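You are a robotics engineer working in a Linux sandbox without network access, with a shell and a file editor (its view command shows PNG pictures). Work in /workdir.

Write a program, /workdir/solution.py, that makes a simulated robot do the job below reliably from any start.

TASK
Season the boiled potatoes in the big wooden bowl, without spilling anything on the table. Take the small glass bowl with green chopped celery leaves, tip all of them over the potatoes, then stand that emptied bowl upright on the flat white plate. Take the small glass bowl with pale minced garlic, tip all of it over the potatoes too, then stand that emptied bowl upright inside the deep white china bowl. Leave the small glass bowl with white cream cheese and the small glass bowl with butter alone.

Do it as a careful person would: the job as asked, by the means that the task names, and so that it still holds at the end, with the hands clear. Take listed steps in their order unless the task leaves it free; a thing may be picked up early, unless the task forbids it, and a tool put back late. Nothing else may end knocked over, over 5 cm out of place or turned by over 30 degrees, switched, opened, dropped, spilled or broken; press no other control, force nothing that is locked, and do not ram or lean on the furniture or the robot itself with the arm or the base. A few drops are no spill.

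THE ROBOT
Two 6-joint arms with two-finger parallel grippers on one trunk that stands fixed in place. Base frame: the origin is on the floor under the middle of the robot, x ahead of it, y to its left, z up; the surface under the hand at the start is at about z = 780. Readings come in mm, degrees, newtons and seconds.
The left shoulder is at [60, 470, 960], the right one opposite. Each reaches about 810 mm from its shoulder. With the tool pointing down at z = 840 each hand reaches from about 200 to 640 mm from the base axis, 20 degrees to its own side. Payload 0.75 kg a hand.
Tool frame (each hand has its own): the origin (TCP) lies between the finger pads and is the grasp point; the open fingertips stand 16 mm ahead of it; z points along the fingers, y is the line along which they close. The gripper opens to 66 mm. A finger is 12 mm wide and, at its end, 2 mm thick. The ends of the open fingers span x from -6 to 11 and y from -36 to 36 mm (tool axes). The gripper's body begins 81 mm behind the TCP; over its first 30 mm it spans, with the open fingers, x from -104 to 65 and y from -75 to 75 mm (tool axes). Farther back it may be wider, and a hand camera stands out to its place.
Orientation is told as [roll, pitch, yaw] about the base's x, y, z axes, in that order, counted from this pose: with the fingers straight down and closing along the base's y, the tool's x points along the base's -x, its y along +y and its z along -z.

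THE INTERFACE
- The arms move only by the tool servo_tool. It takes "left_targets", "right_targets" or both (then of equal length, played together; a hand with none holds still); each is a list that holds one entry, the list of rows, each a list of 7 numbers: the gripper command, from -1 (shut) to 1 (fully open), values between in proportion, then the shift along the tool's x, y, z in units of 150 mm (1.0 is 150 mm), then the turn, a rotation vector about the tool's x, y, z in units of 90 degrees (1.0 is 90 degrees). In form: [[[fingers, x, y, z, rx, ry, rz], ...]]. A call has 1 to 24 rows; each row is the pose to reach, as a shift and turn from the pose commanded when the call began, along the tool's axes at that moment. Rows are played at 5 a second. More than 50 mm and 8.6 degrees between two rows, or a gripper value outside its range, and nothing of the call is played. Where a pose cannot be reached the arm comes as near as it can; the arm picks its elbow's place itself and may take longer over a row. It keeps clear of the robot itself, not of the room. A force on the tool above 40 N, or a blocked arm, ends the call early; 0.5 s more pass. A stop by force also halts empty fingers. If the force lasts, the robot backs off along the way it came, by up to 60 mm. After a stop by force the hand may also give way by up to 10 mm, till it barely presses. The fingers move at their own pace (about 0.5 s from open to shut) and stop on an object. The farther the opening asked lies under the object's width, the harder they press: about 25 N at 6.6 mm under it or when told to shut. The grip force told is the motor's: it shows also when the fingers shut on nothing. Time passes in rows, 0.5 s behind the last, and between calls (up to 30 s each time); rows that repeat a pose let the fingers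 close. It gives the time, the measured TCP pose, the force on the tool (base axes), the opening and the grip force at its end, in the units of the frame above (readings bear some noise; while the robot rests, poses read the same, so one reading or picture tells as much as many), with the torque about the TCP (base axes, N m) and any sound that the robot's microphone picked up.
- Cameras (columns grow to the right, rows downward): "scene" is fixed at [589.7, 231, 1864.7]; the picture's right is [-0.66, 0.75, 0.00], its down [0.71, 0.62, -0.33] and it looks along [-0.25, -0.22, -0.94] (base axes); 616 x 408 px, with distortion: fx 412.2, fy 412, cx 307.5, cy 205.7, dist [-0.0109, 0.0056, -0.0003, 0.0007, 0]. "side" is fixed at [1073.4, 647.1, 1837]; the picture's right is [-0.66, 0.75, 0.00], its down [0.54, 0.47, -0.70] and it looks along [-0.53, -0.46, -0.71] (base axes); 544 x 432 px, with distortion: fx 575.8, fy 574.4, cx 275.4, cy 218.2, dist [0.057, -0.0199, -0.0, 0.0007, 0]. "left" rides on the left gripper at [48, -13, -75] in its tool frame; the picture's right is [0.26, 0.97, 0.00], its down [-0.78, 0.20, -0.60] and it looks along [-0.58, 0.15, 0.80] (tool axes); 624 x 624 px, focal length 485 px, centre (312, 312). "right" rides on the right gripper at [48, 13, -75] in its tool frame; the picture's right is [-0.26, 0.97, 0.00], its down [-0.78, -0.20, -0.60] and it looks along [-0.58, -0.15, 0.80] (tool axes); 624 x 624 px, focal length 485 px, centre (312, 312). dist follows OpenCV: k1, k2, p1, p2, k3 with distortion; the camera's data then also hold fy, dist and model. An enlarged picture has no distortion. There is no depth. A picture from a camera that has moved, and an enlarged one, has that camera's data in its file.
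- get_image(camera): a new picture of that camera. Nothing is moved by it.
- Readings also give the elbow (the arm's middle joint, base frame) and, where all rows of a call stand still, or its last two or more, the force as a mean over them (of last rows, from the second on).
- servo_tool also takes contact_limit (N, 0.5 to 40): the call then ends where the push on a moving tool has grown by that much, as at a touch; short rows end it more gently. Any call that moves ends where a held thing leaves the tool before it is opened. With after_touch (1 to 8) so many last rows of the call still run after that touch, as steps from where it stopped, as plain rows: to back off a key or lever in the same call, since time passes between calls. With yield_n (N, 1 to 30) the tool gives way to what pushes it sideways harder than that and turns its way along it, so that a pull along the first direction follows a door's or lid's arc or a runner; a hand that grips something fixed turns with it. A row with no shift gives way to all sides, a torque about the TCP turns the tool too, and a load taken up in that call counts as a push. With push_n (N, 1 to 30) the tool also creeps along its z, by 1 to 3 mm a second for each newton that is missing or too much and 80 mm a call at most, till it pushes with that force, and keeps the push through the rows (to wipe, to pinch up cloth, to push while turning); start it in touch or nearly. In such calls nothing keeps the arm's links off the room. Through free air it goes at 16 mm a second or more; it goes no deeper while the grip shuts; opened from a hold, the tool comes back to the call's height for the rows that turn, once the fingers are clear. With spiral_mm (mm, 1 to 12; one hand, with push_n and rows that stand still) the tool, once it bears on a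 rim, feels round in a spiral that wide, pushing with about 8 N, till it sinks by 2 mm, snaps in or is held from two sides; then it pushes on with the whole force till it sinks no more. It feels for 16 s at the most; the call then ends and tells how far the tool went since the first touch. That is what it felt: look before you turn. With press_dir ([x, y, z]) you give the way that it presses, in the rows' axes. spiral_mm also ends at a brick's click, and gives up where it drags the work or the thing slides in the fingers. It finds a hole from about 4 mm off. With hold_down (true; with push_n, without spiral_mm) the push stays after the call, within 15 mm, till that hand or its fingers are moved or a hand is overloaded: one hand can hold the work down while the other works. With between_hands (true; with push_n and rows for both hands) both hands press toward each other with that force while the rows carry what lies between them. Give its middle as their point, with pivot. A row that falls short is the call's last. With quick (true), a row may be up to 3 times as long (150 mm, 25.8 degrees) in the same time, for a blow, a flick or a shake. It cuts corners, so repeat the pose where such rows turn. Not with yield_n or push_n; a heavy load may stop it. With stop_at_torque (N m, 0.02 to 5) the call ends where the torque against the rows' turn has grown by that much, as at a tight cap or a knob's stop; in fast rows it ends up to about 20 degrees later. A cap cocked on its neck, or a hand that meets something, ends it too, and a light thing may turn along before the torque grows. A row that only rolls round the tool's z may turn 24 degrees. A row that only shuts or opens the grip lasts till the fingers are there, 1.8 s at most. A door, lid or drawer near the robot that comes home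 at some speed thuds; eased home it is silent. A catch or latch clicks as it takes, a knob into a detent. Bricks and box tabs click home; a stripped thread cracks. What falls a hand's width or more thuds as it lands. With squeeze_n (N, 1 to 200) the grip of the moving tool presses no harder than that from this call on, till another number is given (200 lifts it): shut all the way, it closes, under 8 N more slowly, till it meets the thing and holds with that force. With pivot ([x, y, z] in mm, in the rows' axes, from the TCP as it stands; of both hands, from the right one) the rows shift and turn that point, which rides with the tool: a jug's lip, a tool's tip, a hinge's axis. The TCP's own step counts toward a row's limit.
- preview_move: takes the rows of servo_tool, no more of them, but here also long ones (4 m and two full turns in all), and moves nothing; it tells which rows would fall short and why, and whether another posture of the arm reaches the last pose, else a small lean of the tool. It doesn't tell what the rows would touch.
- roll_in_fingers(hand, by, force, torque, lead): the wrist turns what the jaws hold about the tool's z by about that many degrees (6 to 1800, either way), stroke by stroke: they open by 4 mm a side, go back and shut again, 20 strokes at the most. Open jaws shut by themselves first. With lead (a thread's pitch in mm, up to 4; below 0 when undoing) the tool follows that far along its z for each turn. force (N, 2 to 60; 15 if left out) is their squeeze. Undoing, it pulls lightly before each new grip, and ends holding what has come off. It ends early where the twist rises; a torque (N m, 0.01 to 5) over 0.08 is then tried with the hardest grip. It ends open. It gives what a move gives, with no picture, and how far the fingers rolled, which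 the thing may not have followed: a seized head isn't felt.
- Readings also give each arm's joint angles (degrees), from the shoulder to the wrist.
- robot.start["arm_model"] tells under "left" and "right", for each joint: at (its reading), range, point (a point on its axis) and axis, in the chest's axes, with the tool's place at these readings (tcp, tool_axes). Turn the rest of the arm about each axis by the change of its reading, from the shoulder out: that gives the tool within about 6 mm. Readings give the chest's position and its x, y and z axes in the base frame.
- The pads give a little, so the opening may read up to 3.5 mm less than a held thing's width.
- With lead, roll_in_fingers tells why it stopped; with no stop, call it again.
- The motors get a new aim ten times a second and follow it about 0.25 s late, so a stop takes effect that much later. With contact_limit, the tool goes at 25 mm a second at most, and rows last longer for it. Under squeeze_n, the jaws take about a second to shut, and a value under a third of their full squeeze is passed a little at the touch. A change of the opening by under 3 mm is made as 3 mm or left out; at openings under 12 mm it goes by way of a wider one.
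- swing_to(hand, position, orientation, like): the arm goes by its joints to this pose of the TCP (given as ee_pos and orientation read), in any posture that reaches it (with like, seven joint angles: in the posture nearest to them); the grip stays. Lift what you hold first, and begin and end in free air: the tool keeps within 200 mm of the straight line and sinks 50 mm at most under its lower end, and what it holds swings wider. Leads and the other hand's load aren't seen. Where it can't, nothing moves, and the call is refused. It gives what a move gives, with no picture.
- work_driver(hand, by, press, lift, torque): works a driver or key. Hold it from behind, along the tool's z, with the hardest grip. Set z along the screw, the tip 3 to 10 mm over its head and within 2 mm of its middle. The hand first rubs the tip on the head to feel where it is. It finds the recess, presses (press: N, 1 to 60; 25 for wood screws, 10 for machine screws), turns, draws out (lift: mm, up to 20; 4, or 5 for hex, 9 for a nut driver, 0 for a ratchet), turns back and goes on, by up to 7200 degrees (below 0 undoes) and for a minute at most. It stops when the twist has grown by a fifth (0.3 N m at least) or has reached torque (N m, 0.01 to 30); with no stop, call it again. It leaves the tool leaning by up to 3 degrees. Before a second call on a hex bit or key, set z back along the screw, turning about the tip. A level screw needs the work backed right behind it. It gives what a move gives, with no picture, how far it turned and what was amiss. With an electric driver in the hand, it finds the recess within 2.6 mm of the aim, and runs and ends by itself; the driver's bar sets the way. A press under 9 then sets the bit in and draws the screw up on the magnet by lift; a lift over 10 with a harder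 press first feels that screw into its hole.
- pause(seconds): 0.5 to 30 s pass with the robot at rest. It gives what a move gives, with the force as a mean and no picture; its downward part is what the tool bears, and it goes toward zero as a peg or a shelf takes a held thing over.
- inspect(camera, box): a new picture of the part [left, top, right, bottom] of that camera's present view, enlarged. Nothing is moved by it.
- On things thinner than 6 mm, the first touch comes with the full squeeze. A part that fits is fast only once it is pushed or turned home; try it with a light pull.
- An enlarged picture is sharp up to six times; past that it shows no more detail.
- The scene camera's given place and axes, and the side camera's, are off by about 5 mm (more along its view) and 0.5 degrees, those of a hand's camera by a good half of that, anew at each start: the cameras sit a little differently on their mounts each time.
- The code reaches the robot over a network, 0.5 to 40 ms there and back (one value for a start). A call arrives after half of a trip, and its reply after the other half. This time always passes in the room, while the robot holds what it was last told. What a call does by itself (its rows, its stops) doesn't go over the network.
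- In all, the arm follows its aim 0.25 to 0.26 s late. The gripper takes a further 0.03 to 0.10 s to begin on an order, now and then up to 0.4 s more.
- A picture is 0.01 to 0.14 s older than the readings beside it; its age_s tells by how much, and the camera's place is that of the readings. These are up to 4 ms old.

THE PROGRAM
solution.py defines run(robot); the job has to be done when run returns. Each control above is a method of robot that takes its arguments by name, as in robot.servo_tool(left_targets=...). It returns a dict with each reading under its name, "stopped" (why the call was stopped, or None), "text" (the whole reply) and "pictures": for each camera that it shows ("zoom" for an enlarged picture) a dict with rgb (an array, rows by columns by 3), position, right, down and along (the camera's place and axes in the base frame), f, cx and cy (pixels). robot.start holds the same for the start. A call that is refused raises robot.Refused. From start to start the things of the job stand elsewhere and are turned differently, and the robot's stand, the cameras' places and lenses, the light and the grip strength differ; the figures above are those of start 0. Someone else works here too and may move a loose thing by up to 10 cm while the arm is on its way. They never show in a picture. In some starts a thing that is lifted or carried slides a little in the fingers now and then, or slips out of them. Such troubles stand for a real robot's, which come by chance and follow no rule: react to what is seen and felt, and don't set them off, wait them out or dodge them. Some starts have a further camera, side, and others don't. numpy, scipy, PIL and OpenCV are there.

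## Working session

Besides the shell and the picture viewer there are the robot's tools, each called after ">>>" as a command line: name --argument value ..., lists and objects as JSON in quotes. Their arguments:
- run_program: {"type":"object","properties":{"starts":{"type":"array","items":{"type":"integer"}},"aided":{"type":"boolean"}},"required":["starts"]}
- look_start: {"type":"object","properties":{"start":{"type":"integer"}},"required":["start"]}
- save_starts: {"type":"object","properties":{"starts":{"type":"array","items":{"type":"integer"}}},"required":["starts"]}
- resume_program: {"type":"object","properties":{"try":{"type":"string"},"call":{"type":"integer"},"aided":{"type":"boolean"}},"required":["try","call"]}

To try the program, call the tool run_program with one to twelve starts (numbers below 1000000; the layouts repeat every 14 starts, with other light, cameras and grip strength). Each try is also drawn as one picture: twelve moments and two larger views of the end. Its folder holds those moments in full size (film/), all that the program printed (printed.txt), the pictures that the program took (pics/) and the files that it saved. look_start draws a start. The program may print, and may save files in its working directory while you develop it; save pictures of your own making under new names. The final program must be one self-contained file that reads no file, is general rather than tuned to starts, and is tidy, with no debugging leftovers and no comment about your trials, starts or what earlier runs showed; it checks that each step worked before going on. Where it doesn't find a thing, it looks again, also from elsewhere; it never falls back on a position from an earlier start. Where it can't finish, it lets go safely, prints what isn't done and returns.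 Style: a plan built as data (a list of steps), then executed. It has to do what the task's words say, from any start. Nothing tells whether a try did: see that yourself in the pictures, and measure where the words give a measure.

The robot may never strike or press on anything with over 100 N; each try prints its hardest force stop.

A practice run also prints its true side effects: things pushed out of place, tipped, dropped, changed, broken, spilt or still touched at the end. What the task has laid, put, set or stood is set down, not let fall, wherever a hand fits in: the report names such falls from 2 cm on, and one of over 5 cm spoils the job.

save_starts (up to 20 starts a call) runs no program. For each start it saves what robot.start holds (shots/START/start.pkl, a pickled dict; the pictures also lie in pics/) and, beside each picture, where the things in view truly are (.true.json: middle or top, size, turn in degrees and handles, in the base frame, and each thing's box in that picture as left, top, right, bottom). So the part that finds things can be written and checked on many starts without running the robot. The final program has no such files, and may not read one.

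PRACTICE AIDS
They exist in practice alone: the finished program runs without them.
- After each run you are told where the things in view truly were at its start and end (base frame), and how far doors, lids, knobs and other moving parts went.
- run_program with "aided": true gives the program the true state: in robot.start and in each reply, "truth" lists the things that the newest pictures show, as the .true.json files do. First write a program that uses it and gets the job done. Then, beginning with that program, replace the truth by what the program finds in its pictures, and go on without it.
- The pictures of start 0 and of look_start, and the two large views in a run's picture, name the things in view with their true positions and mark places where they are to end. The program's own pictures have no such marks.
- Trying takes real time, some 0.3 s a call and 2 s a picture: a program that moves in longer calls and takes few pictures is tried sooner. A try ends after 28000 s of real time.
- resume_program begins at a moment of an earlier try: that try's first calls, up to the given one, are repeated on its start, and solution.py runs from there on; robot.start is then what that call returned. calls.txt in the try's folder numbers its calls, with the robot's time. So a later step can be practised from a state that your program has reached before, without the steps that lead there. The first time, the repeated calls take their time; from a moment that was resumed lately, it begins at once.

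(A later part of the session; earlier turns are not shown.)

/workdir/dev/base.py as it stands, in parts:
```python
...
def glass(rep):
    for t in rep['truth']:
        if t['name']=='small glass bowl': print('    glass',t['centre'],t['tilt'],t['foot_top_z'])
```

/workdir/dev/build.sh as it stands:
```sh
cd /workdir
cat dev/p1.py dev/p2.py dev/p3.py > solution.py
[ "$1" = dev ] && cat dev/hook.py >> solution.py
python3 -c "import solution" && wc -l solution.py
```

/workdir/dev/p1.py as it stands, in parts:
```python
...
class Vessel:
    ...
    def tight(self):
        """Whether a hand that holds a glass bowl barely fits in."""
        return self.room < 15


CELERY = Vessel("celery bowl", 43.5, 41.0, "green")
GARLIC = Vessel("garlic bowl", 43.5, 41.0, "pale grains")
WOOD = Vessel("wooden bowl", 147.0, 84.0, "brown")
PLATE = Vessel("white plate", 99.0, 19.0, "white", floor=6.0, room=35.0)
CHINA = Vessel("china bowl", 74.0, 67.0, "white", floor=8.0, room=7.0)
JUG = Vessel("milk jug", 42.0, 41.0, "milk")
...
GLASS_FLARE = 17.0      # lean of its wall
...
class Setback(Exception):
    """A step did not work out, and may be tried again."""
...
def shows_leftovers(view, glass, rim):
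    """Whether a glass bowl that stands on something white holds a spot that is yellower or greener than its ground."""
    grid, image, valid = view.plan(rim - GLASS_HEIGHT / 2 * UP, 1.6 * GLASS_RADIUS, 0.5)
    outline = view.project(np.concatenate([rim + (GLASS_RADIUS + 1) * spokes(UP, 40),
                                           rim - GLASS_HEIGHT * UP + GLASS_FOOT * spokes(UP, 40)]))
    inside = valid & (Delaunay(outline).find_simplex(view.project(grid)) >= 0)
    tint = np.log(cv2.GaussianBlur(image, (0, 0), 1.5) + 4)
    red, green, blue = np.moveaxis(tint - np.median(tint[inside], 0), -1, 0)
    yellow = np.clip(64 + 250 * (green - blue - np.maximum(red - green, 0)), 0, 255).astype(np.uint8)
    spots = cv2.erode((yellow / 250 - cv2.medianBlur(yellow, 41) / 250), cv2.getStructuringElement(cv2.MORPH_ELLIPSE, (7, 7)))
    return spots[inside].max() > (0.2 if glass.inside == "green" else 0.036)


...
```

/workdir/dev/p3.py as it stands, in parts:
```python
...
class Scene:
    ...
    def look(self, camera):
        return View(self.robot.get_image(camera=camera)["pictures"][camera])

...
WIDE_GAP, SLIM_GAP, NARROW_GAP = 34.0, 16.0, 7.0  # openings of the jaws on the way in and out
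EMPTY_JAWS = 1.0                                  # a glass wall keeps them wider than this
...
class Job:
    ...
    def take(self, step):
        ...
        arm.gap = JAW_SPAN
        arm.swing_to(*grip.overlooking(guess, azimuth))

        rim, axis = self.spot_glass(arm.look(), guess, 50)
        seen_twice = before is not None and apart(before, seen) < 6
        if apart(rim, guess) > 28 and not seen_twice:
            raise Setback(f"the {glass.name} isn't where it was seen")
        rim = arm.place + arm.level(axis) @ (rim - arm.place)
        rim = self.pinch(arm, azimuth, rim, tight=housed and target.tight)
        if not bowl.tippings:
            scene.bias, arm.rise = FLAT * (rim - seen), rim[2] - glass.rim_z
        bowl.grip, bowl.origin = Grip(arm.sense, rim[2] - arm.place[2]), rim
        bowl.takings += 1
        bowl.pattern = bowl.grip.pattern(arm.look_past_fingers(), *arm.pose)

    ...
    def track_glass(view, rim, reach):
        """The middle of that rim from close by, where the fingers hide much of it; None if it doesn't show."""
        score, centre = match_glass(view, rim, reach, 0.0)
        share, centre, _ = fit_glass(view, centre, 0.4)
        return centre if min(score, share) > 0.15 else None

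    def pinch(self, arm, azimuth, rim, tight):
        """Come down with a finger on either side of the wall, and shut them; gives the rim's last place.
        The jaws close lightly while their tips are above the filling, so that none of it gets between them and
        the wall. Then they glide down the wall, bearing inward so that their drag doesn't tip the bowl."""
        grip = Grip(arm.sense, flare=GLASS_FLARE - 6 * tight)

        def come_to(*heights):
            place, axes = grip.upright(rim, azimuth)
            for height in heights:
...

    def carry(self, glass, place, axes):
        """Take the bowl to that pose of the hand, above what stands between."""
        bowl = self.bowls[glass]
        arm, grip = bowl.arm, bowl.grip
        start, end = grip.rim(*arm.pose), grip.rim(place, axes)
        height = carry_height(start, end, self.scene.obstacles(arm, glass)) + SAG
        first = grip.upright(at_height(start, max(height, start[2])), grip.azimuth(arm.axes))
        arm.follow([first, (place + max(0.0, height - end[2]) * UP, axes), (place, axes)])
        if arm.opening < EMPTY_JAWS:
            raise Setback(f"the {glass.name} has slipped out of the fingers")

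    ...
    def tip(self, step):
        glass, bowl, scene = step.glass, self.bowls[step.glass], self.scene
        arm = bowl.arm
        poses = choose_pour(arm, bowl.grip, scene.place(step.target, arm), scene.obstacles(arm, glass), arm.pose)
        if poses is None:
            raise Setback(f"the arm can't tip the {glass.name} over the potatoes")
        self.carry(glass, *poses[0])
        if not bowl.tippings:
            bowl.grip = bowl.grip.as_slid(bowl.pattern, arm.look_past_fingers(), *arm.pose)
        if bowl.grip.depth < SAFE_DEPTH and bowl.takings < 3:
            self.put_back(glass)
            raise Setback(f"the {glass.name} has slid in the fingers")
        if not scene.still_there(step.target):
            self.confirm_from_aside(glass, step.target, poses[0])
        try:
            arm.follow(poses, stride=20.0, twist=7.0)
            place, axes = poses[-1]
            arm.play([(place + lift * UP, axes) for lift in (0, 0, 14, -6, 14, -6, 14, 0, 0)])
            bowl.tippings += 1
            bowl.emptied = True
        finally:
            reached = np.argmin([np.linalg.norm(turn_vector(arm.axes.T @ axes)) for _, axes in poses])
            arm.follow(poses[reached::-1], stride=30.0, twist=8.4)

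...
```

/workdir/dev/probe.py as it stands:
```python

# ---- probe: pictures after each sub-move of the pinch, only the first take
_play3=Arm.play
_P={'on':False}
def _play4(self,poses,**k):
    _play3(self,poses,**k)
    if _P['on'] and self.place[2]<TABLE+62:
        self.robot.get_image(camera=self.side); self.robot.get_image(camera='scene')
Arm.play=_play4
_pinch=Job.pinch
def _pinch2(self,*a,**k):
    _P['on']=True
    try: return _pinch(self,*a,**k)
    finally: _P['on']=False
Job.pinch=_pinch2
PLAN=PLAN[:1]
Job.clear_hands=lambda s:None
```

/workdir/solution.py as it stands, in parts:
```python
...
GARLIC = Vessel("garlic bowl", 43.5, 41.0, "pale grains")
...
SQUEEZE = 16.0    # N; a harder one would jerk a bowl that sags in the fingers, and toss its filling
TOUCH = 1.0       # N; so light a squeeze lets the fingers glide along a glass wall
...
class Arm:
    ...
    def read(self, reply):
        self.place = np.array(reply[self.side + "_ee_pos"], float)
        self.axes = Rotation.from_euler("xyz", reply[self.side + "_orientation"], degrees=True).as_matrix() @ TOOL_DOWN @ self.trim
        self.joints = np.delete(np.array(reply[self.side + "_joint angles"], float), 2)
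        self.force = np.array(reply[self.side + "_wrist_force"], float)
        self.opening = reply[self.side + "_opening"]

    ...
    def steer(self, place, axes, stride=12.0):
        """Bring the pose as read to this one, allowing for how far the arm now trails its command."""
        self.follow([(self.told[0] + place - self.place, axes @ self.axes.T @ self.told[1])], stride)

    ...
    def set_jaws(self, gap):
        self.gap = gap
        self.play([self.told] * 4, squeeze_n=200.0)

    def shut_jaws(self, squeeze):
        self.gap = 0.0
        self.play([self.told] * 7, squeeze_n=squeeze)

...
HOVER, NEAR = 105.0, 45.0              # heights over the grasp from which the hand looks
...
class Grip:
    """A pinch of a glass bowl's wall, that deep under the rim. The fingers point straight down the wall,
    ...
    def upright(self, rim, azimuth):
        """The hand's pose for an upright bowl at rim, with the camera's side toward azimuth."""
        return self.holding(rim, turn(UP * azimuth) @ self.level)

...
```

View /workdir/tmp/b.png

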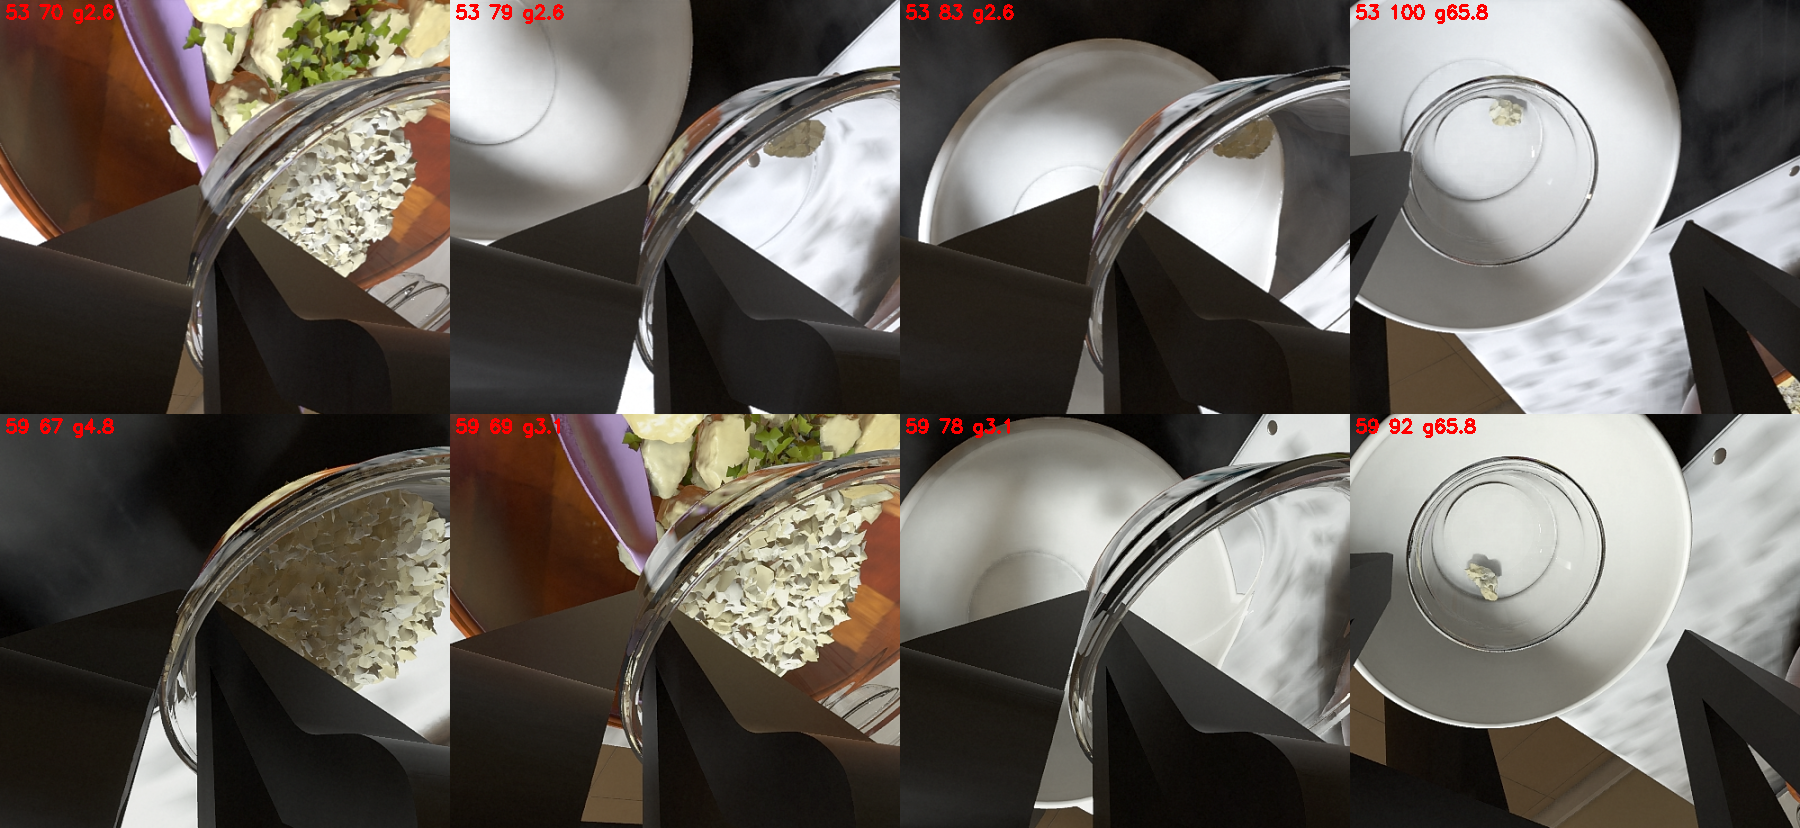

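```bash
cd /workdir
for s in 50 52 54 55; do grep 'PIC get_image right' runs/061_start$s/log.txt | tail -6 | sed 's/.*right glass\([^ ]*\).*/\1/' | tr '\n' ' '; grep -E '^  #[0-9]+ r' runs/061_start$s/log.txt | tail -4 | sed 's/.*gap \([0-9.]*\).*res \([-0-9.]*\).*/g\1 r\2/' | tr '\n' ' '; echo; done
python3 - <<'E'
p=open('dev/p1.py').read()
p=p.replace('''        return self.room < 15

''','''        return self.room < 15

    @property
    def leafy(self):
        """Whether what it holds is thin enough to get between a finger and its wall."""
        return self.inside == "green"

''')
p=p.replace('(0.2 if glass.inside == "green" else 0.036)','(0.2 if glass.leafy else 0.036)')
open('dev/p1.py','w').write(p)
p=open('dev/p3.py').read()
a=p.index("    def pinch(self"); b=p.index("    def carry(self")
p=p[:a]+'''    def pinch(self, arm, azimuth, rim, tight, leafy):
        """Come down with a finger on either side of the wall, and shut them; gives the rim's last place.
        The jaws narrow while their tips are above the filling. Above leaves they close lightly and glide
        down the wall, since a leaf that got between finger and wall would be flicked out."""
        grip = Grip(arm.sense, flare=GLASS_FLARE - 6 * tight)

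        def come_to(*heights):
            place, axes = grip.upright(rim, azimuth)
            for height in heights:
                arm.steer(place - height * axes[:, 2], axes)

        arm.gap = WIDE_GAP
        come_to(NEAR + 20, NEAR)
        rim = self.track_glass(arm.look(), rim, 14)
        if rim is None:
            raise Setback("the glass bowl no longer shows under the hand")
        arm.gap = SLIM_GAP if tight else WIDE_GAP
        come_to(NEAR - 15, 15)
        closer = self.track_glass(arm.look(), rim, 10)
        rim = rim if closer is None else closer
        place, axes = grip.upright(rim, azimuth)
        if abs((place - arm.place) @ axes[:, 1]) > 5:
            come_to(13)
        arm.set_jaws(NARROW_GAP)
        if leafy:
            come_to(9)
            arm.shut_jaws(TOUCH)
            come_to(3, -1)
        else:
            come_to(6, 0)
        arm.shut_jaws(SQUEEZE)
        if not EMPTY_JAWS < arm.opening < NARROW_GAP or arm.place[2] > place[2] + 8:
            raise Setback("the fingers didn't get the glass bowl's wall")
        return rim

'''+p[b:]
p=p.replace('''        rim = self.pinch(arm, azimuth, rim, tight=housed and target.tight)
''','''        tight = housed and target.tight
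        try:
            rim = self.pinch(arm, azimuth, rim, tight, glass.leafy and not bowl.tippings)
        except Setback:
            if tight and bowl.leftovers:  # the last bits aren't worth upsetting it
                bowl.emptied = bowl.stood = True
            raise
''')
p=p.replace('''            bowl.tippings += 1
            bowl.emptied = True
''','''            bowl.tippings += 1
            bowl.emptied, bowl.leftovers = True, False
''')
open('dev/p3.py','w').write(p)
E
cat > dev/tilt.py <<'E'
import re,sys
for run in sys.argv[1:]:
    L=open(f'/workdir/runs/{run}/log.txt').read().split('\n'); out=[]
    rz=[float(re.search(r'\[([^\]]*)\]',l).group(1).split()[2]) for l in L if 'fit_glass' in l][-1]
    for l in L:
        m=re.match(r'\s+#(\d+) ([lr]) n(\d+) \[([^\]]*)\].*gap ([\d.-]+).*res ([\d.-]+)',l)
        if m: last='d%.0f g%s r%.0f'%(rz-float(m.group(4).split()[2]),m.group(5),float(m.group(6)))
        m=re.search(r'PIC get_image right glass\S*/(\d+)',l)
        if m: out.append(last+' t'+m.group(1))
    print(run,' | '.join(out[-7:-1]))
E
sh dev/build.sh dev && cat dev/probe.py >> solution.py && python3 -c "import solution"
```

```text
[600,-180,801]/0 [600,-181,801]/1 [605,-178,801]/1 [607,-176,802]/4 [607,-175,801]/2 [607,-175,801]/2 g3.7 r0.8 g3.7 r5.2 g4.1 r7.5 g3.1 r7.5 
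[599,-231,801]/0 [600,-232,801]/1 [602,-230,802]/3 [602,-229,804]/9 [603,-228,802]/5 [603,-228,802]/5 g3.4 r2.7 g3.8 r6.1 g4.6 r8.5 g3.0 r8.7 
[549,-230,801]/0 [552,-232,801]/1 [553,-232,801]/1 [558,-231,804]/10 [559,-229,802]/3 [559,-229,802]/3 g4.1 r0.0 g4.3 r3.6 g5.8 r5.1 g3.8 r6.6 
[600,-180,801]/0 [601,-181,801]/0 [602,-180,801]/1 [601,-181,804]/9 [603,-179,802]/2 [603,-179,802]/2 g3.2 r-0.1 g3.2 r3.4 g4.3 r3.3 g2.5 r4.4 
1185 solution.py
```

>>> run_program --starts '[50,52,54,55]' --aided true

```text
start 50: the program ran to its end; ended at 32 s after 36 calls; force stops 0; side effects: herb bowl is still touched; picture: runs/063_start50/film.png
truly, at the start (base frame, mm): small glass bowl middle [600.0, -180.0, 801.0], turned -90.0 degrees; wooden bowl middle [580.0, 50.0, 822.0], turned -90.0 degrees; side plate middle [445.0, -190.0, 790.0], turned -90.0 degrees; small glass bowl middle [593.0, 293.0, 801.0], turned -13.0 degrees; serving dish middle [410.0, 364.0, 814.0], turned 73.0 degrees; serving spoon middle [484.0, 46.0, 845.0], turned -134.0 degrees; potato piece middle [507.0, 61.0, 798.0], turned -89.0 degrees; potato piece middle [521.0, 75.0, 795.0], turned -89.0 degrees; potato piece middle [531.0, 47.0, 815.0], turned -97.0 degrees; potato piece middle [537.0, -10.0, 800.0], turned -90.0 degrees; potato piece middle [570.0, 95.0, 814.0], turned -86.0 degrees; potato piece middle [523.0, 30.0, 798.0], turned -93.0 degrees; potato piece middle [554.0, -25.0, 801.0], turned -92.0 degrees; potato piece middle [552.0, 74.0, 797.0], turned -91.0 degrees; potato piece middle [559.0, 10.0, 814.0], turned -89.0 degrees; potato piece middle [563.0, 50.0, 811.0], turned -85.0 degrees
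truly, at the end (base frame, mm): small glass bowl middle [605.0, -176.0, 802.0], turned -87.0 degrees; wooden bowl middle [580.0, 50.0, 822.0], turned -90.0 degrees; side plate middle [445.0, -190.0, 790.0], turned -90.0 degrees; small glass bowl middle [593.0, 293.0, 801.0], turned -13.0 degrees; serving dish middle [410.0, 364.0, 814.0], turned 73.0 degrees; potato piece middle [589.0, -43.0, 807.0], turned -90.0 degrees; potato piece middle [598.0, -31.0, 802.0], turned -95.0 degrees; potato piece middle [554.0, -25.0, 801.0], turned -92.0 degrees; potato piece middle [570.0, -16.0, 793.0], turned -90.0 degrees; potato piece middle [619.0, -18.0, 796.0], turned -100.0 degrees; potato piece middle [581.0, -11.0, 814.0], turned -83.0 degrees; potato piece middle [637.0, -18.0, 812.0], turned -89.0 degrees; potato piece middle [537.0, -10.0, 800.0], turned -90.0 degrees; potato piece middle [606.0, -9.0, 816.0], turned -80.0 degrees; potato piece middle [598.0, -6.0, 794.0], turned -104.0 degrees; potato piece middle [559.0, 10.0, 814.0], turned -89.0 degrees
Both bowls are emptied over the potatoes and stand in their places.

start 52: the program ran to its end; ended at 33 s after 36 calls; force stops 0; side effects: herb bowl is still touched; picture: runs/063_start52/film.png
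truly, at the start (base frame, mm): small glass bowl middle [600.0, -230.0, 801.0], turned -90.0 degrees; wooden bowl middle [580.0, 0.0, 822.0], turned -90.0 degrees; side plate middle [426.0, -287.0, 790.0], turned -102.0 degrees; small glass bowl middle [584.0, 313.0, 801.0], turned 74.0 degrees; serving dish middle [417.0, 321.0, 814.0], turned 1.0 degrees; serving spoon middle [484.0, -4.0, 845.0], turned -134.0 degrees; potato piece middle [507.0, 11.0, 798.0], turned -89.0 degrees; potato piece middle [522.0, -20.0, 798.0], turned -93.0 degrees; potato piece middle [531.0, -3.0, 815.0], turned -97.0 degrees; potato piece middle [537.0, -60.0, 800.0], turned -90.0 degrees; potato piece middle [559.0, -40.0, 814.0], turned -89.0 degrees; potato piece middle [554.0, -75.0, 801.0], turned -92.0 degrees; potato piece middle [544.0, -38.0, 794.0], turned -98.0 degrees; potato piece middle [521.0, 25.0, 795.0], turned -89.0 degrees; potato piece middle [548.0, -22.0, 794.0], turned -89.0 degrees; potato piece middle [563.0, 0.0, 811.0], turned -85.0 degrees
truly, at the end (base frame, mm): small glass bowl middle [599.0, -229.0, 802.0], turned -87.0 degrees; wooden bowl middle [580.0, 0.0, 822.0], turned -90.0 degrees; side plate middle [426.0, -287.0, 790.0], turned -102.0 degrees; small glass bowl middle [584.0, 313.0, 801.0], turned 74.0 degrees; serving dish middle [417.0, 321.0, 814.0], turned 1.0 degrees; potato piece middle [589.0, -93.0, 807.0], turned -90.0 degrees; potato piece middle [598.0, -81.0, 802.0], turned -95.0 degrees; potato piece middle [554.0, -75.0, 801.0], turned -92.0 degrees; potato piece middle [570.0, -66.0, 793.0], turned -90.0 degrees; potato piece middle [619.0, -68.0, 796.0], turned -100.0 degrees; potato piece middle [581.0, -61.0,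 814.0], turned -83.0 degrees; potato piece middle [537.0, -60.0, 800.0], turned -90.0 degrees; potato piece middle [637.0, -68.0, 812.0], turned -89.0 degrees; potato piece middle [606.0, -59.0, 816.0], turned -80.0 degrees; potato piece middle [598.0, -56.0, 794.0], turned -104.0 degrees; potato piece middle [559.0, -40.0, 814.0], turned -89.0 degrees
Both bowls are emptied over the potatoes and stand in their places.

start 54: the program ran to its end; ended at 33 s after 40 calls; force stops 0; side effects: herb bowl is still touched; picture: runs/063_start54/film.png
truly, at the start (base frame, mm): small glass bowl middle [550.0, -230.0, 801.0], turned -90.0 degrees; wooden bowl middle [530.0, 0.0, 822.0], turned -90.0 degrees; side plate middle [395.0, -240.0, 790.0], turned -90.0 degrees; small glass bowl middle [540.0, 230.0, 801.0], turned -90.0 degrees; serving dish middle [402.0, 280.0, 814.0], turned -88.0 degrees; serving spoon middle [434.0, -4.0, 845.0], turned -134.0 degrees; potato piece middle [457.0, 11.0, 798.0], turned -89.0 degrees; potato piece middle [471.0, 25.0, 795.0], turned -89.0 degrees; potato piece middle [481.0, -2.0, 815.0], turned -97.0 degrees; potato piece middle [520.0, 45.0, 814.0], turned -86.0 degrees; potato piece middle [473.0, -19.0, 798.0], turned -93.0 degrees; potato piece middle [502.0, 24.0, 797.0], turned -91.0 degrees; potato piece middle [513.0, 0.0, 811.0], turned -85.0 degrees; potato piece middle [509.0, -40.0, 814.0], turned -89.0 degrees; potato piece middle [534.0, 22.0, 809.0], turned -97.0 degrees; potato piece middle [498.0, -21.0, 794.0], turned -89.0 degrees
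truly, at the end (base frame, mm): small glass bowl middle [553.0, -232.0, 802.0], turned -98.0 degrees; wooden bowl middle [530.0, 0.0, 822.0], turned -90.0 degrees; side plate middle [395.0, -240.0, 790.0], turned -90.0 degrees; small glass bowl middle [540.0, 230.0, 801.0], turned -90.0 degrees; serving dish middle [402.0, 280.0, 814.0], turned -88.0 degrees; potato piece middle [539.0, -93.0, 807.0], turned -90.0 degrees; potato piece middle [548.0, -81.0, 802.0], turned -95.0 degrees; potato piece middle [504.0, -75.0, 801.0], turned -92.0 degrees; potato piece middle [520.0, -66.0, 793.0], turned -90.0 degrees; potato piece middle [569.0, -68.0, 796.0], turned -99.0 degrees; potato piece middle [531.0, -61.0, 814.0], turned -83.0 degrees; potato piece middle [587.0, -68.0, 812.0], turned -89.0 degrees; potato piece middle [487.0, -59.0, 800.0], turned -90.0 degrees; potato piece middle [556.0, -59.0, 816.0], turned -80.0 degrees; potato piece middle [519.0, -46.0, 793.0], turned -90.0 degrees; potato piece middle [509.0, -40.0, 814.0], turned -89.0 degrees
Both bowls are emptied over the potatoes and stand in their places.

start 55: the program ran to its end; ended at 31 s after 36 calls; force stops 0; side effects: herb bowl is still touched; picture: runs/063_start55/film.png
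truly, at the start (base frame, mm): small glass bowl middle [600.0, -180.0, 801.0], turned -90.0 degrees; wooden bowl middle [580.0, 50.0, 822.0], turned -90.0 degrees; side plate middle [425.0, -238.0, 790.0], turned -100.0 degrees; small glass bowl middle [590.0, 264.0, 801.0], turned -170.0 degrees; serving dish middle [426.0, 400.0, 814.0], turned -78.0 degrees; serving spoon middle [484.0, 46.0, 845.0], turned -134.0 degrees; potato piece middle [507.0, 61.0, 798.0], turned -89.0 degrees; potato piece middle [531.0, 47.0, 815.0], turned -97.0 degrees; potato piece middle [521.0, 75.0, 795.0], turned -89.0 degrees; potato piece middle [523.0, 30.0, 798.0], turned -93.0 degrees; potato piece middle [570.0, 95.0, 814.0], turned -86.0 degrees; potato piece middle [552.0, 74.0, 797.0], turned -91.0 degrees; potato piece middle [563.0, 50.0, 811.0], turned -85.0 degrees; potato piece middle [559.0, 10.0, 814.0], turned -89.0 degrees; potato piece middle [584.0, 72.0, 809.0], turned -97.0 degrees; potato piece middle [537.0, -10.0, 800.0], turned -90.0 degrees
truly, at the end (base frame, mm): small glass bowl middle [601.0, -180.0, 802.0], turned -89.0 degrees; wooden bowl middle [580.0, 50.0, 822.0], turned -90.0 degrees; side plate middle [425.0, -238.0, 790.0], turned -100.0 degrees; small glass bowl middle [590.0, 264.0, 801.0], turned -170.0 degrees; serving dish middle [426.0, 400.0, 814.0], turned -78.0 degrees; potato piece middle [589.0, -43.0, 807.0], turned -90.0 degrees; potato piece middle [598.0, -31.0, 802.0], turned -95.0 degrees; potato piece middle [554.0, -25.0, 801.0], turned -92.0 degrees; potato piece middle [581.0, -11.0, 814.0], turned -83.0 degrees; potato piece middle [537.0, -10.0, 800.0], turned -90.0 degrees; potato piece middle [637.0, -18.0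, 812.0], turned -89.0 degrees; potato piece middle [606.0, -9.0, 816.0], turned -80.0 degrees; potato piece middle [598.0, -6.0, 794.0], turned -104.0 degrees; potato piece middle [559.0, 10.0, 814.0], turned -89.0 degrees; potato piece middle [590.0, 12.0, 814.0], turned -91.0 degrees; potato piece middle [634.0, 1.0, 797.0], turned -70.0 degrees
Both bowls are emptied over the potatoes and stand in their places.
```

```bash
cd /workdir && python3 dev/tilt.py 063_start50 063_start52 063_start54 063_start55; python3 dev/tilt.py 061_start50 061_start52 061_start54 061_start55
```

```text
063_start50 d-3 g6.1 r2 t0 | d1 g6.1 r1 t0 | d1 g3.4 r2 t0 | d2 g3.4 r6 t0 | d9 g4.4 r8 t7 | d8 g3.1 r8 t2
063_start52 d-5 g6.1 r2 t0 | d-1 g6.1 r4 t0 | d-0 g3.4 r4 t1 | d3 g3.8 r7 t3 | d10 g4.6 r7 t8 | d9 g2.7 r9 t2
063_start54 d-4 g6.0 r0 t0 | d-1 g6.0 r2 t0 | d-1 g4.1 r2 t1 | d4 g4.8 r5 t3 | d10 g5.8 r6 t9 | d9 g4.1 r6 t5
063_start55 d-5 g5.9 r-1 t0 | d-0 g5.9 r0 t0 | d-0 g3.4 r1 t0 | d2 g3.4 r4 t0 | d10 g4.5 r4 t8 | d9 g2.5 r4 t3
061_start50 d-3 g34.0 r1 t0 | d-3 g6.1 r1 t0 | d-3 g3.7 r1 t1 | d-1 g3.7 r5 t1 | d9 g4.1 r8 t4 | d8 g3.1 r8 t2
061_start52 d-6 g33.8 r2 t0 | d-6 g6.1 r2 t0 | d-6 g3.4 r3 t1 | d-1 g3.8 r6 t3 | d10 g4.6 r8 t9 | d9 g3.0 r9 t5
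061_start54 d-3 g34.1 r1 t0 | d-3 g6.0 r1 t0 | d-4 g4.1 r0 t1 | d-0 g4.3 r4 t1 | d10 g5.8 r5 t10 | d8 g3.8 r7 t3
061_start55 d-5 g34.0 r-1 t0 | d-5 g5.9 r-0 t0 | d-5 g3.2 r-0 t0 | d-1 g3.2 r3 t1 | d11 g4.3 r3 t9 | d10 g2.5 r4 t2
```

```bash
cd /workdir && cat > dev/force_left.py <<'E'

# ---- test: pretend once that garlic is left
_sl=shows_leftovers; _F={'n':0}
def shows_leftovers(view,glass,rim):
    r=_sl(view,glass,rim)
    if glass is GARLIC:
        _F['n']+=1
        return r or _F['n']==1
    return r
E
sh dev/build.sh dev && cat dev/force_left.py >> solution.py && python3 -c "import solution"
```

```text
1185 solution.py
```

>>> run_program --starts '[53,59,60,61,62,63,64,65]' --aided true

```text
start 53: the program ran to its end; ended at 231 s after 150 calls; force stops 0; side effects: none; picture: runs/064_start53/film.png
truly, at the start (base frame, mm): small glass bowl middle [600.0, -180.0, 801.0], turned -90.0 degrees; wooden bowl middle [580.0, 50.0, 822.0], turned -90.0 degrees; side plate middle [445.0, -190.0, 790.0], turned -90.0 degrees; small glass bowl middle [590.0, 359.0, 801.0], turned -176.0 degrees; serving dish middle [428.0, 317.0, 814.0], turned -56.0 degrees; serving spoon middle [484.0, 46.0, 845.0], turned -134.0 degrees; potato piece middle [507.0, 61.0, 798.0], turned -89.0 degrees; potato piece middle [521.0, 75.0, 795.0], turned -89.0 degrees; potato piece middle [531.0, 48.0, 815.0], turned -97.0 degrees; potato piece middle [570.0, 95.0, 814.0], turned -86.0 degrees; potato piece middle [523.0, 31.0, 798.0], turned -93.0 degrees; potato piece middle [552.0, 74.0, 797.0], turned -91.0 degrees; potato piece middle [563.0, 50.0, 811.0], turned -85.0 degrees; dish cloth middle [651.0, -651.0, 769.0], its own corners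 [[484.0, -523.0, 769.0], [521.0, -807.0, 769.0], [809.0, -775.0, 769.0], [771.0, -490.0, 770.0]], 100% lying open; potato piece middle [584.0, 72.0, 809.0], turned -97.0 degrees; potato piece middle [559.0, 10.0, 814.0], turned -89.0 degrees
truly, at the end (base frame, mm): small glass bowl middle [447.0, -194.0, 807.0], turned -79.0 degrees; wooden bowl middle [580.0, 50.0, 822.0], turned -90.0 degrees; side plate middle [445.0, -190.0, 790.0], turned -90.0 degrees; small glass bowl middle [404.0, 317.0, 809.0], turned 162.0 degrees; serving dish middle [406.0, 325.0, 814.0], turned -58.0 degrees; dish cloth middle [651.0, -651.0, 769.0], its own corners [[484.0, -523.0, 769.0], [521.0, -807.0, 769.0], [809.0, -775.0, 769.0], [771.0, -490.0, 770.0]], 100% lying open; teaspoon middle [670.0, 750.0, 787.0], turned -78.0 degrees
truly, parts that move: kitchen scale tare button slides from 0 (shut) to 2 (open) mm: -0 at the start, -0 to -0 on the way, -0 at the end
Trouble: something is left in the garlic bowl.
Both bowls are emptied over the potatoes and stand in their places.

start 59: the program ran to its end; ended at 235 s after 143 calls; force stops 0; side effects: none; picture: runs/064_start59/film.png
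truly, at the start (base frame, mm): small glass bowl middle [550.0, -230.0, 801.0], turned -90.0 degrees; wooden bowl middle [530.0, 0.0, 822.0], turned -90.0 degrees; side plate middle [395.0, -240.0, 790.0], turned -90.0 degrees; small glass bowl middle [545.0, 264.0, 801.0], turned 3.0 degrees; serving dish middle [366.0, 296.0, 814.0], turned -111.0 degrees; serving spoon middle [434.0, -4.0, 845.0], turned -134.0 degrees; potato piece middle [487.0, -59.0, 800.0], turned -90.0 degrees; potato piece middle [457.0, 11.0, 798.0], turned -89.0 degrees; potato piece middle [481.0, -2.0, 815.0], turned -97.0 degrees; potato piece middle [473.0, -19.0, 798.0], turned -93.0 degrees; potato piece middle [504.0, -75.0, 801.0], turned -92.0 degrees; potato piece middle [509.0, -40.0, 814.0], turned -89.0 degrees; potato piece middle [471.0, 25.0, 795.0], turned -89.0 degrees; potato piece middle [520.0, 45.0, 814.0], turned -86.0 degrees; potato piece middle [494.0, -38.0, 794.0], turned -98.0 degrees; potato piece middle [531.0, -61.0, 814.0], turned -83.0 degrees
truly, at the end (base frame, mm): small glass bowl middle [395.0, -245.0, 807.0], turned -69.0 degrees; wooden bowl middle [530.0, 0.0, 822.0], turned -90.0 degrees; side plate middle [395.0, -240.0, 790.0], turned -90.0 degrees; small glass bowl middle [342.0, 316.0, 809.0], turned -2.0 degrees; serving dish middle [344.0, 314.0, 814.0], turned -111.0 degrees; dish cloth middle [601.0, -701.0, 769.0], its own corners [[434.0, -573.0, 769.0], [471.0, -857.0, 769.0], [759.0, -825.0, 769.0], [721.0, -540.0, 770.0]], 100% lying open; teaspoon middle [620.0, 700.0, 787.0], turned -78.0 degrees
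truly, parts that move: kitchen scale tare button slides from 0 (shut) to 2 (open) mm: -0 at the start, -0 to -0 on the way, -0 at the end; salt spout flap turns from 0 (shut) to 55 (open) degrees: -0 at the start, -0 to -0 on the way, -0 at the end
Trouble: something is left in the garlic bowl.
Both bowls are emptied over the potatoes and stand in their places.

start 60: the program ran to its end; ended at 190 s after 116 calls; force stops 0; side effects: none; picture: runs/064_start60/film.png
truly, at the start (base frame, mm): small glass bowl middle [500.0, -230.0, 801.0], turned -90.0 degrees; wooden bowl middle [480.0, 0.0, 822.0], turned -90.0 degrees; side plate middle [345.0, -240.0, 790.0], turned -90.0 degrees; small glass bowl middle [477.0, 334.0, 801.0], turned -55.0 degrees; serving dish middle [307.0, 306.0, 814.0], turned 73.0 degrees; serving spoon middle [384.0, -4.0, 845.0], turned -134.0 degrees; potato piece middle [431.0, -3.0, 815.0], turned -97.0 degrees; potato piece middle [437.0, -60.0, 800.0], turned -90.0 degrees; potato piece middle [407.0, 11.0, 798.0], turned -89.0 degrees; potato piece middle [422.0, -20.0, 798.0], turned -93.0 degrees; potato piece middle [470.0, 45.0, 814.0], turned -86.0 degrees; potato piece middle [459.0, -40.0, 814.0], turned -89.0 degrees; potato piece middle [421.0, 25.0, 795.0], turned -89.0 degrees; potato piece middle [454.0, -75.0, 801.0], turned -92.0 degrees; potato piece middle [444.0, -38.0, 794.0], turned -98.0 degrees; potato piece middle [481.0, -61.0, 814.0], turned -83.0 degrees
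truly, at the end (base frame, mm): small glass bowl middle [360.0, -252.0, 807.0], turned -68.0 degrees; wooden bowl middle [480.0, 0.0, 822.0], turned -90.0 degrees; side plate middle [345.0, -240.0, 790.0], turned -90.0 degrees; small glass bowl middle [336.0, 305.0, 809.0], turned -20.0 degrees; serving dish middle [342.0, 310.0, 814.0], turned 64.0 degrees; teaspoon middle [570.0, 700.0, 787.0], turned -78.0 degrees; dish cloth middle [551.0, -701.0, 769.0], its own corners [[384.0, -573.0, 769.0], [421.0, -858.0, 769.0], [709.0, -825.0, 769.0], [671.0, -540.0, 770.0]], 100% lying open
Trouble: something is left in the garlic bowl.
Trouble: the fingers didn't get the glass bowl's wall.
Not done: get the last bits out of the garlic bowl.

start 61: the program ran to its end; ended at 229 s after 139 calls; force stops 0; side effects: none; picture: runs/064_start61/film.png
truly, at the start (base frame, mm): small glass bowl middle [500.0, -180.0, 801.0], turned -90.0 degrees; wooden bowl middle [480.0, 50.0, 822.0], turned -90.0 degrees; side plate middle [345.0, -190.0, 790.0], turned -90.0 degrees; small glass bowl middle [478.0, 346.0, 801.0], turned 94.0 degrees; serving dish middle [319.0, 395.0, 814.0], turned -16.0 degrees; serving spoon middle [384.0, 46.0, 845.0], turned -134.0 degrees; potato piece middle [437.0, -9.0, 800.0], turned -90.0 degrees; potato piece middle [431.0, 48.0, 815.0], turned -97.0 degrees; potato piece middle [459.0, 10.0, 814.0], turned -89.0 degrees; potato piece middle [423.0, 31.0, 798.0], turned -93.0 degrees; potato piece middle [454.0, -25.0, 801.0], turned -92.0 degrees; potato piece middle [407.0, 61.0, 798.0], turned -89.0 degrees; potato piece middle [470.0, 95.0, 814.0], turned -86.0 degrees; potato piece middle [444.0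, 12.0, 794.0], turned -98.0 degrees; potato piece middle [481.0, -11.0, 814.0], turned -83.0 degrees; potato piece middle [489.0, -43.0, 807.0], turned -90.0 degrees
truly, at the end (base frame, mm): small glass bowl middle [353.0, -205.0, 807.0], turned -55.0 degrees; wooden bowl middle [480.0, 50.0, 822.0], turned -90.0 degrees; side plate middle [345.0, -190.0, 790.0], turned -90.0 degrees; small glass bowl middle [328.0, 395.0, 809.0], turned 82.0 degrees; serving dish middle [319.0, 395.0, 814.0], turned -16.0 degrees; dish cloth middle [551.0, -651.0, 769.0], its own corners [[384.0, -523.0, 769.0], [421.0, -807.0, 769.0], [709.0, -775.0, 769.0], [671.0, -490.0, 770.0]], 100% lying open; teaspoon middle [570.0, 750.0, 787.0], turned -78.0 degrees; kitchen scale tare button middle [679.0, 685.0, 799.0], slid to -0.0 (shut 0.0, open 2.0)
truly, parts that move: kitchen scale tare button slides from 0 (shut) to 2 (open) mm: -0 at the start, -0 to -0 on the way, -0 at the end
Trouble: something is left in the garlic bowl.
Both bowls are emptied over the potatoes and stand in their places.

start 62: the program ran to its end; ended at 241 s after 148 calls; force stops 0; side effects: none; picture: runs/064_start62/film.png
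truly, at the start (base frame, mm): small glass bowl middle [550.0, -180.0, 801.0], turned -90.0 degrees; wooden bowl middle [530.0, 50.0, 822.0], turned -90.0 degrees; side plate middle [395.0, -190.0, 790.0], turned -90.0 degrees; small glass bowl middle [534.0, 372.0, 801.0], turned -26.0 degrees; serving dish middle [361.0, 325.0, 814.0], turned -64.0 degrees; serving spoon middle [434.0, 46.0, 845.0], turned -134.0 degrees; potato piece middle [457.0, 61.0, 798.0], turned -89.0 degrees; potato piece middle [481.0, 48.0, 815.0], turned -97.0 degrees; potato piece middle [487.0, -9.0, 800.0], turned -90.0 degrees; potato piece middle [473.0, 31.0, 798.0], turned -93.0 degrees; potato piece middle [509.0, 10.0, 814.0], turned -89.0 degrees; potato piece middle [520.0, 95.0, 814.0], turned -86.0 degrees; potato piece middle [504.0, -25.0, 801.0], turned -92.0 degrees; potato piece middle [494.0, 12.0, 794.0], turned -98.0 degrees; potato piece middle [502.0, 74.0, 797.0], turned -91.0 degrees; potato piece middle [531.0, -11.0, 814.0], turned -83.0 degrees
truly, at the end (base frame, mm): small glass bowl middle [382.0, -192.0, 807.0], turned -72.0 degrees; wooden bowl middle [530.0, 50.0, 822.0], turned -90.0 degrees; side plate middle [395.0, -190.0, 790.0], turned -90.0 degrees; small glass bowl middle [344.0, 323.0, 809.0], turned -58.0 degrees; serving dish middle [344.0, 332.0, 814.0], turned -64.0 degrees; dish cloth middle [601.0, -651.0, 769.0], its own corners [[434.0, -523.0, 769.0], [471.0, -807.0, 769.0], [759.0, -775.0, 769.0], [721.0, -490.0, 770.0]], 100% lying open; teaspoon middle [620.0, 750.0, 787.0], turned -78.0 degrees
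truly, parts that move: kitchen scale tare button slides from 0 (shut) to 2 (open) mm: -0 at the start, -0 to -0 on the way, -0 at the end
Trouble: something is left in the garlic bowl.
Both bowls are emptied over the potatoes and stand in their places.

start 63: the program ran to its end; ended at 224 s after 142 calls; force stops 0; side effects: none; picture: runs/064_start63/film.png
truly, at the start (base frame, mm): small glass bowl middle [600.0, -230.0, 801.0], turned -90.0 degrees; wooden bowl middle [580.0, 0.0, 822.0], turned -90.0 degrees; side plate middle [445.0, -240.0, 790.0], turned -90.0 degrees; small glass bowl middle [588.0, 363.0, 801.0], turned -141.0 degrees; serving dish middle [407.0, 279.0, 814.0], turned -162.0 degrees; serving spoon middle [484.0, -4.0, 845.0], turned -134.0 degrees; potato piece middle [507.0, 11.0, 798.0], turned -89.0 degrees; potato piece middle [521.0, 25.0, 795.0], turned -89.0 degrees; potato piece middle [531.0, -3.0, 815.0], turned -97.0 degrees; potato piece middle [522.0, -20.0, 798.0], turned -93.0 degrees; potato piece middle [537.0, -60.0, 800.0], turned -90.0 degrees; potato piece middle [532.0, 5.0, 796.0], turned -92.0 degrees; potato piece middle [559.0, -40.0, 814.0], turned -89.0 degrees; potato piece middle [570.0, 45.0, 814.0], turned -86.0 degrees; potato piece middle [554.0, -75.0, 801.0], turned -92.0 degrees; potato piece middle [552.0, 24.0, 797.0], turned -91.0 degrees
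truly, at the end (base frame, mm): small glass bowl middle [437.0, -245.0, 807.0], turned -83.0 degrees; wooden bowl middle [580.0, 0.0, 822.0], turned -90.0 degrees; side plate middle [445.0, -240.0, 790.0], turned -90.0 degrees; small glass bowl middle [416.0, 278.0, 809.0], turned -178.0 degrees; serving dish middle [408.0, 281.0, 814.0], turned -159.0 degrees; dish cloth middle [651.0, -701.0, 769.0], its own corners [[484.0, -573.0, 769.0], [521.0, -858.0, 769.0], [809.0, -825.0, 769.0], [771.0, -540.0, 770.0]], 100% lying open; teaspoon middle [670.0, 700.0, 787.0], turned -78.0 degrees
Trouble: something is left in the garlic bowl.
Both bowls are emptied over the potatoes and stand in their places.

start 64: the program ran to its end; ended at 235 s after 148 calls; force stops 0; side effects: none; picture: runs/064_start64/film.png
truly, at the start (base frame, mm): small glass bowl middle [600.0, -180.0, 801.0], turned -90.0 degrees; wooden bowl middle [580.0, 50.0, 822.0], turned -90.0 degrees; side plate middle [445.0, -190.0, 790.0], turned -90.0 degrees; small glass bowl middle [593.0, 293.0, 801.0], turned -13.0 degrees; serving dish middle [410.0, 364.0, 814.0], turned 73.0 degrees; serving spoon middle [484.0, 46.0, 845.0], turned -134.0 degrees; potato piece middle [507.0, 61.0, 798.0], turned -89.0 degrees; potato piece middle [537.0, -9.0, 800.0], turned -90.0 degrees; potato piece middle [523.0, 31.0, 798.0], turned -93.0 degrees; potato piece middle [531.0, 48.0, 815.0], turned -97.0 degrees; potato piece middle [554.0, -25.0, 801.0], turned -92.0 degrees; potato piece middle [559.0, 10.0, 814.0], turned -89.0 degrees; potato piece middle [521.0, 75.0, 795.0], turned -89.0 degrees; potato piece middle [544.0, 12.0, 794.0], turned -98.0 degrees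; potato piece middle [532.0, 55.0, 796.0], turned -92.0 degrees; potato piece middle [548.0, 29.0, 794.0], turned -89.0 degrees
truly, at the end (base frame, mm): small glass bowl middle [437.0, -184.0, 807.0], turned -80.0 degrees; wooden bowl middle [580.0, 50.0, 822.0], turned -90.0 degrees; side plate middle [445.0, -190.0, 790.0], turned -90.0 degrees; small glass bowl middle [382.0, 360.0, 809.0], turned -31.0 degrees; serving dish middle [385.0, 370.0, 814.0], turned 76.0 degrees; dish cloth middle [651.0, -651.0, 769.0], its own corners [[484.0, -523.0, 769.0], [521.0, -807.0, 769.0], [809.0, -775.0, 769.0], [771.0, -490.0, 770.0]], 100% lying open; teaspoon middle [670.0, 750.0, 787.0], turned -78.0 degrees
Trouble: something is left in the garlic bowl.
Both bowls are emptied over the potatoes and stand in their places.

start 65: the program ran to its end; ended at 242 s after 149 calls; force stops 0; side effects: none; picture: runs/064_start65/film.png
truly, at the start (base frame, mm): small glass bowl middle [550.0, -230.0, 801.0], turned -90.0 degrees; wooden bowl middle [530.0, 0.0, 822.0], turned -90.0 degrees; side plate middle [395.0, -240.0, 790.0], turned -90.0 degrees; small glass bowl middle [530.0, 257.0, 801.0], turned 130.0 degrees; serving dish middle [380.0, 240.0, 814.0], turned -90.0 degrees; serving spoon middle [434.0, -4.0, 845.0], turned -134.0 degrees; potato piece middle [481.0, -3.0, 815.0], turned -97.0 degrees; potato piece middle [457.0, 11.0, 798.0], turned -89.0 degrees; potato piece middle [487.0, -60.0, 800.0], turned -90.0 degrees; potato piece middle [472.0, -20.0, 798.0], turned -93.0 degrees; potato piece middle [509.0, -40.0, 814.0], turned -89.0 degrees; potato piece middle [504.0, -75.0, 801.0], turned -92.0 degrees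; potato piece middle [471.0, 25.0, 795.0], turned -89.0 degrees; potato piece middle [494.0, -38.0, 794.0], turned -98.0 degrees; potato piece middle [498.0, -22.0, 794.0], turned -89.0 degrees; potato piece middle [531.0, -61.0, 814.0], turned -83.0 degrees
truly, at the end (base frame, mm): small glass bowl middle [382.0, -241.0, 807.0], turned -71.0 degrees; wooden bowl middle [530.0, 0.0, 822.0], turned -90.0 degrees; side plate middle [395.0, -240.0, 790.0], turned -90.0 degrees; small glass bowl middle [362.0, 242.0, 809.0], turned 126.0 degrees; serving dish middle [365.0, 250.0, 814.0], turned -90.0 degrees; teaspoon middle [620.0, 700.0, 787.0], turned -78.0 degrees; dish cloth middle [601.0, -701.0, 769.0], its own corners [[434.0, -573.0, 769.0], [471.0, -858.0, 769.0], [759.0, -825.0, 769.0], [721.0, -540.0, 770.0]], 100% lying open
Trouble: something is left in the garlic bowl.
Both bowls are emptied over the potatoes and stand in their places.
```

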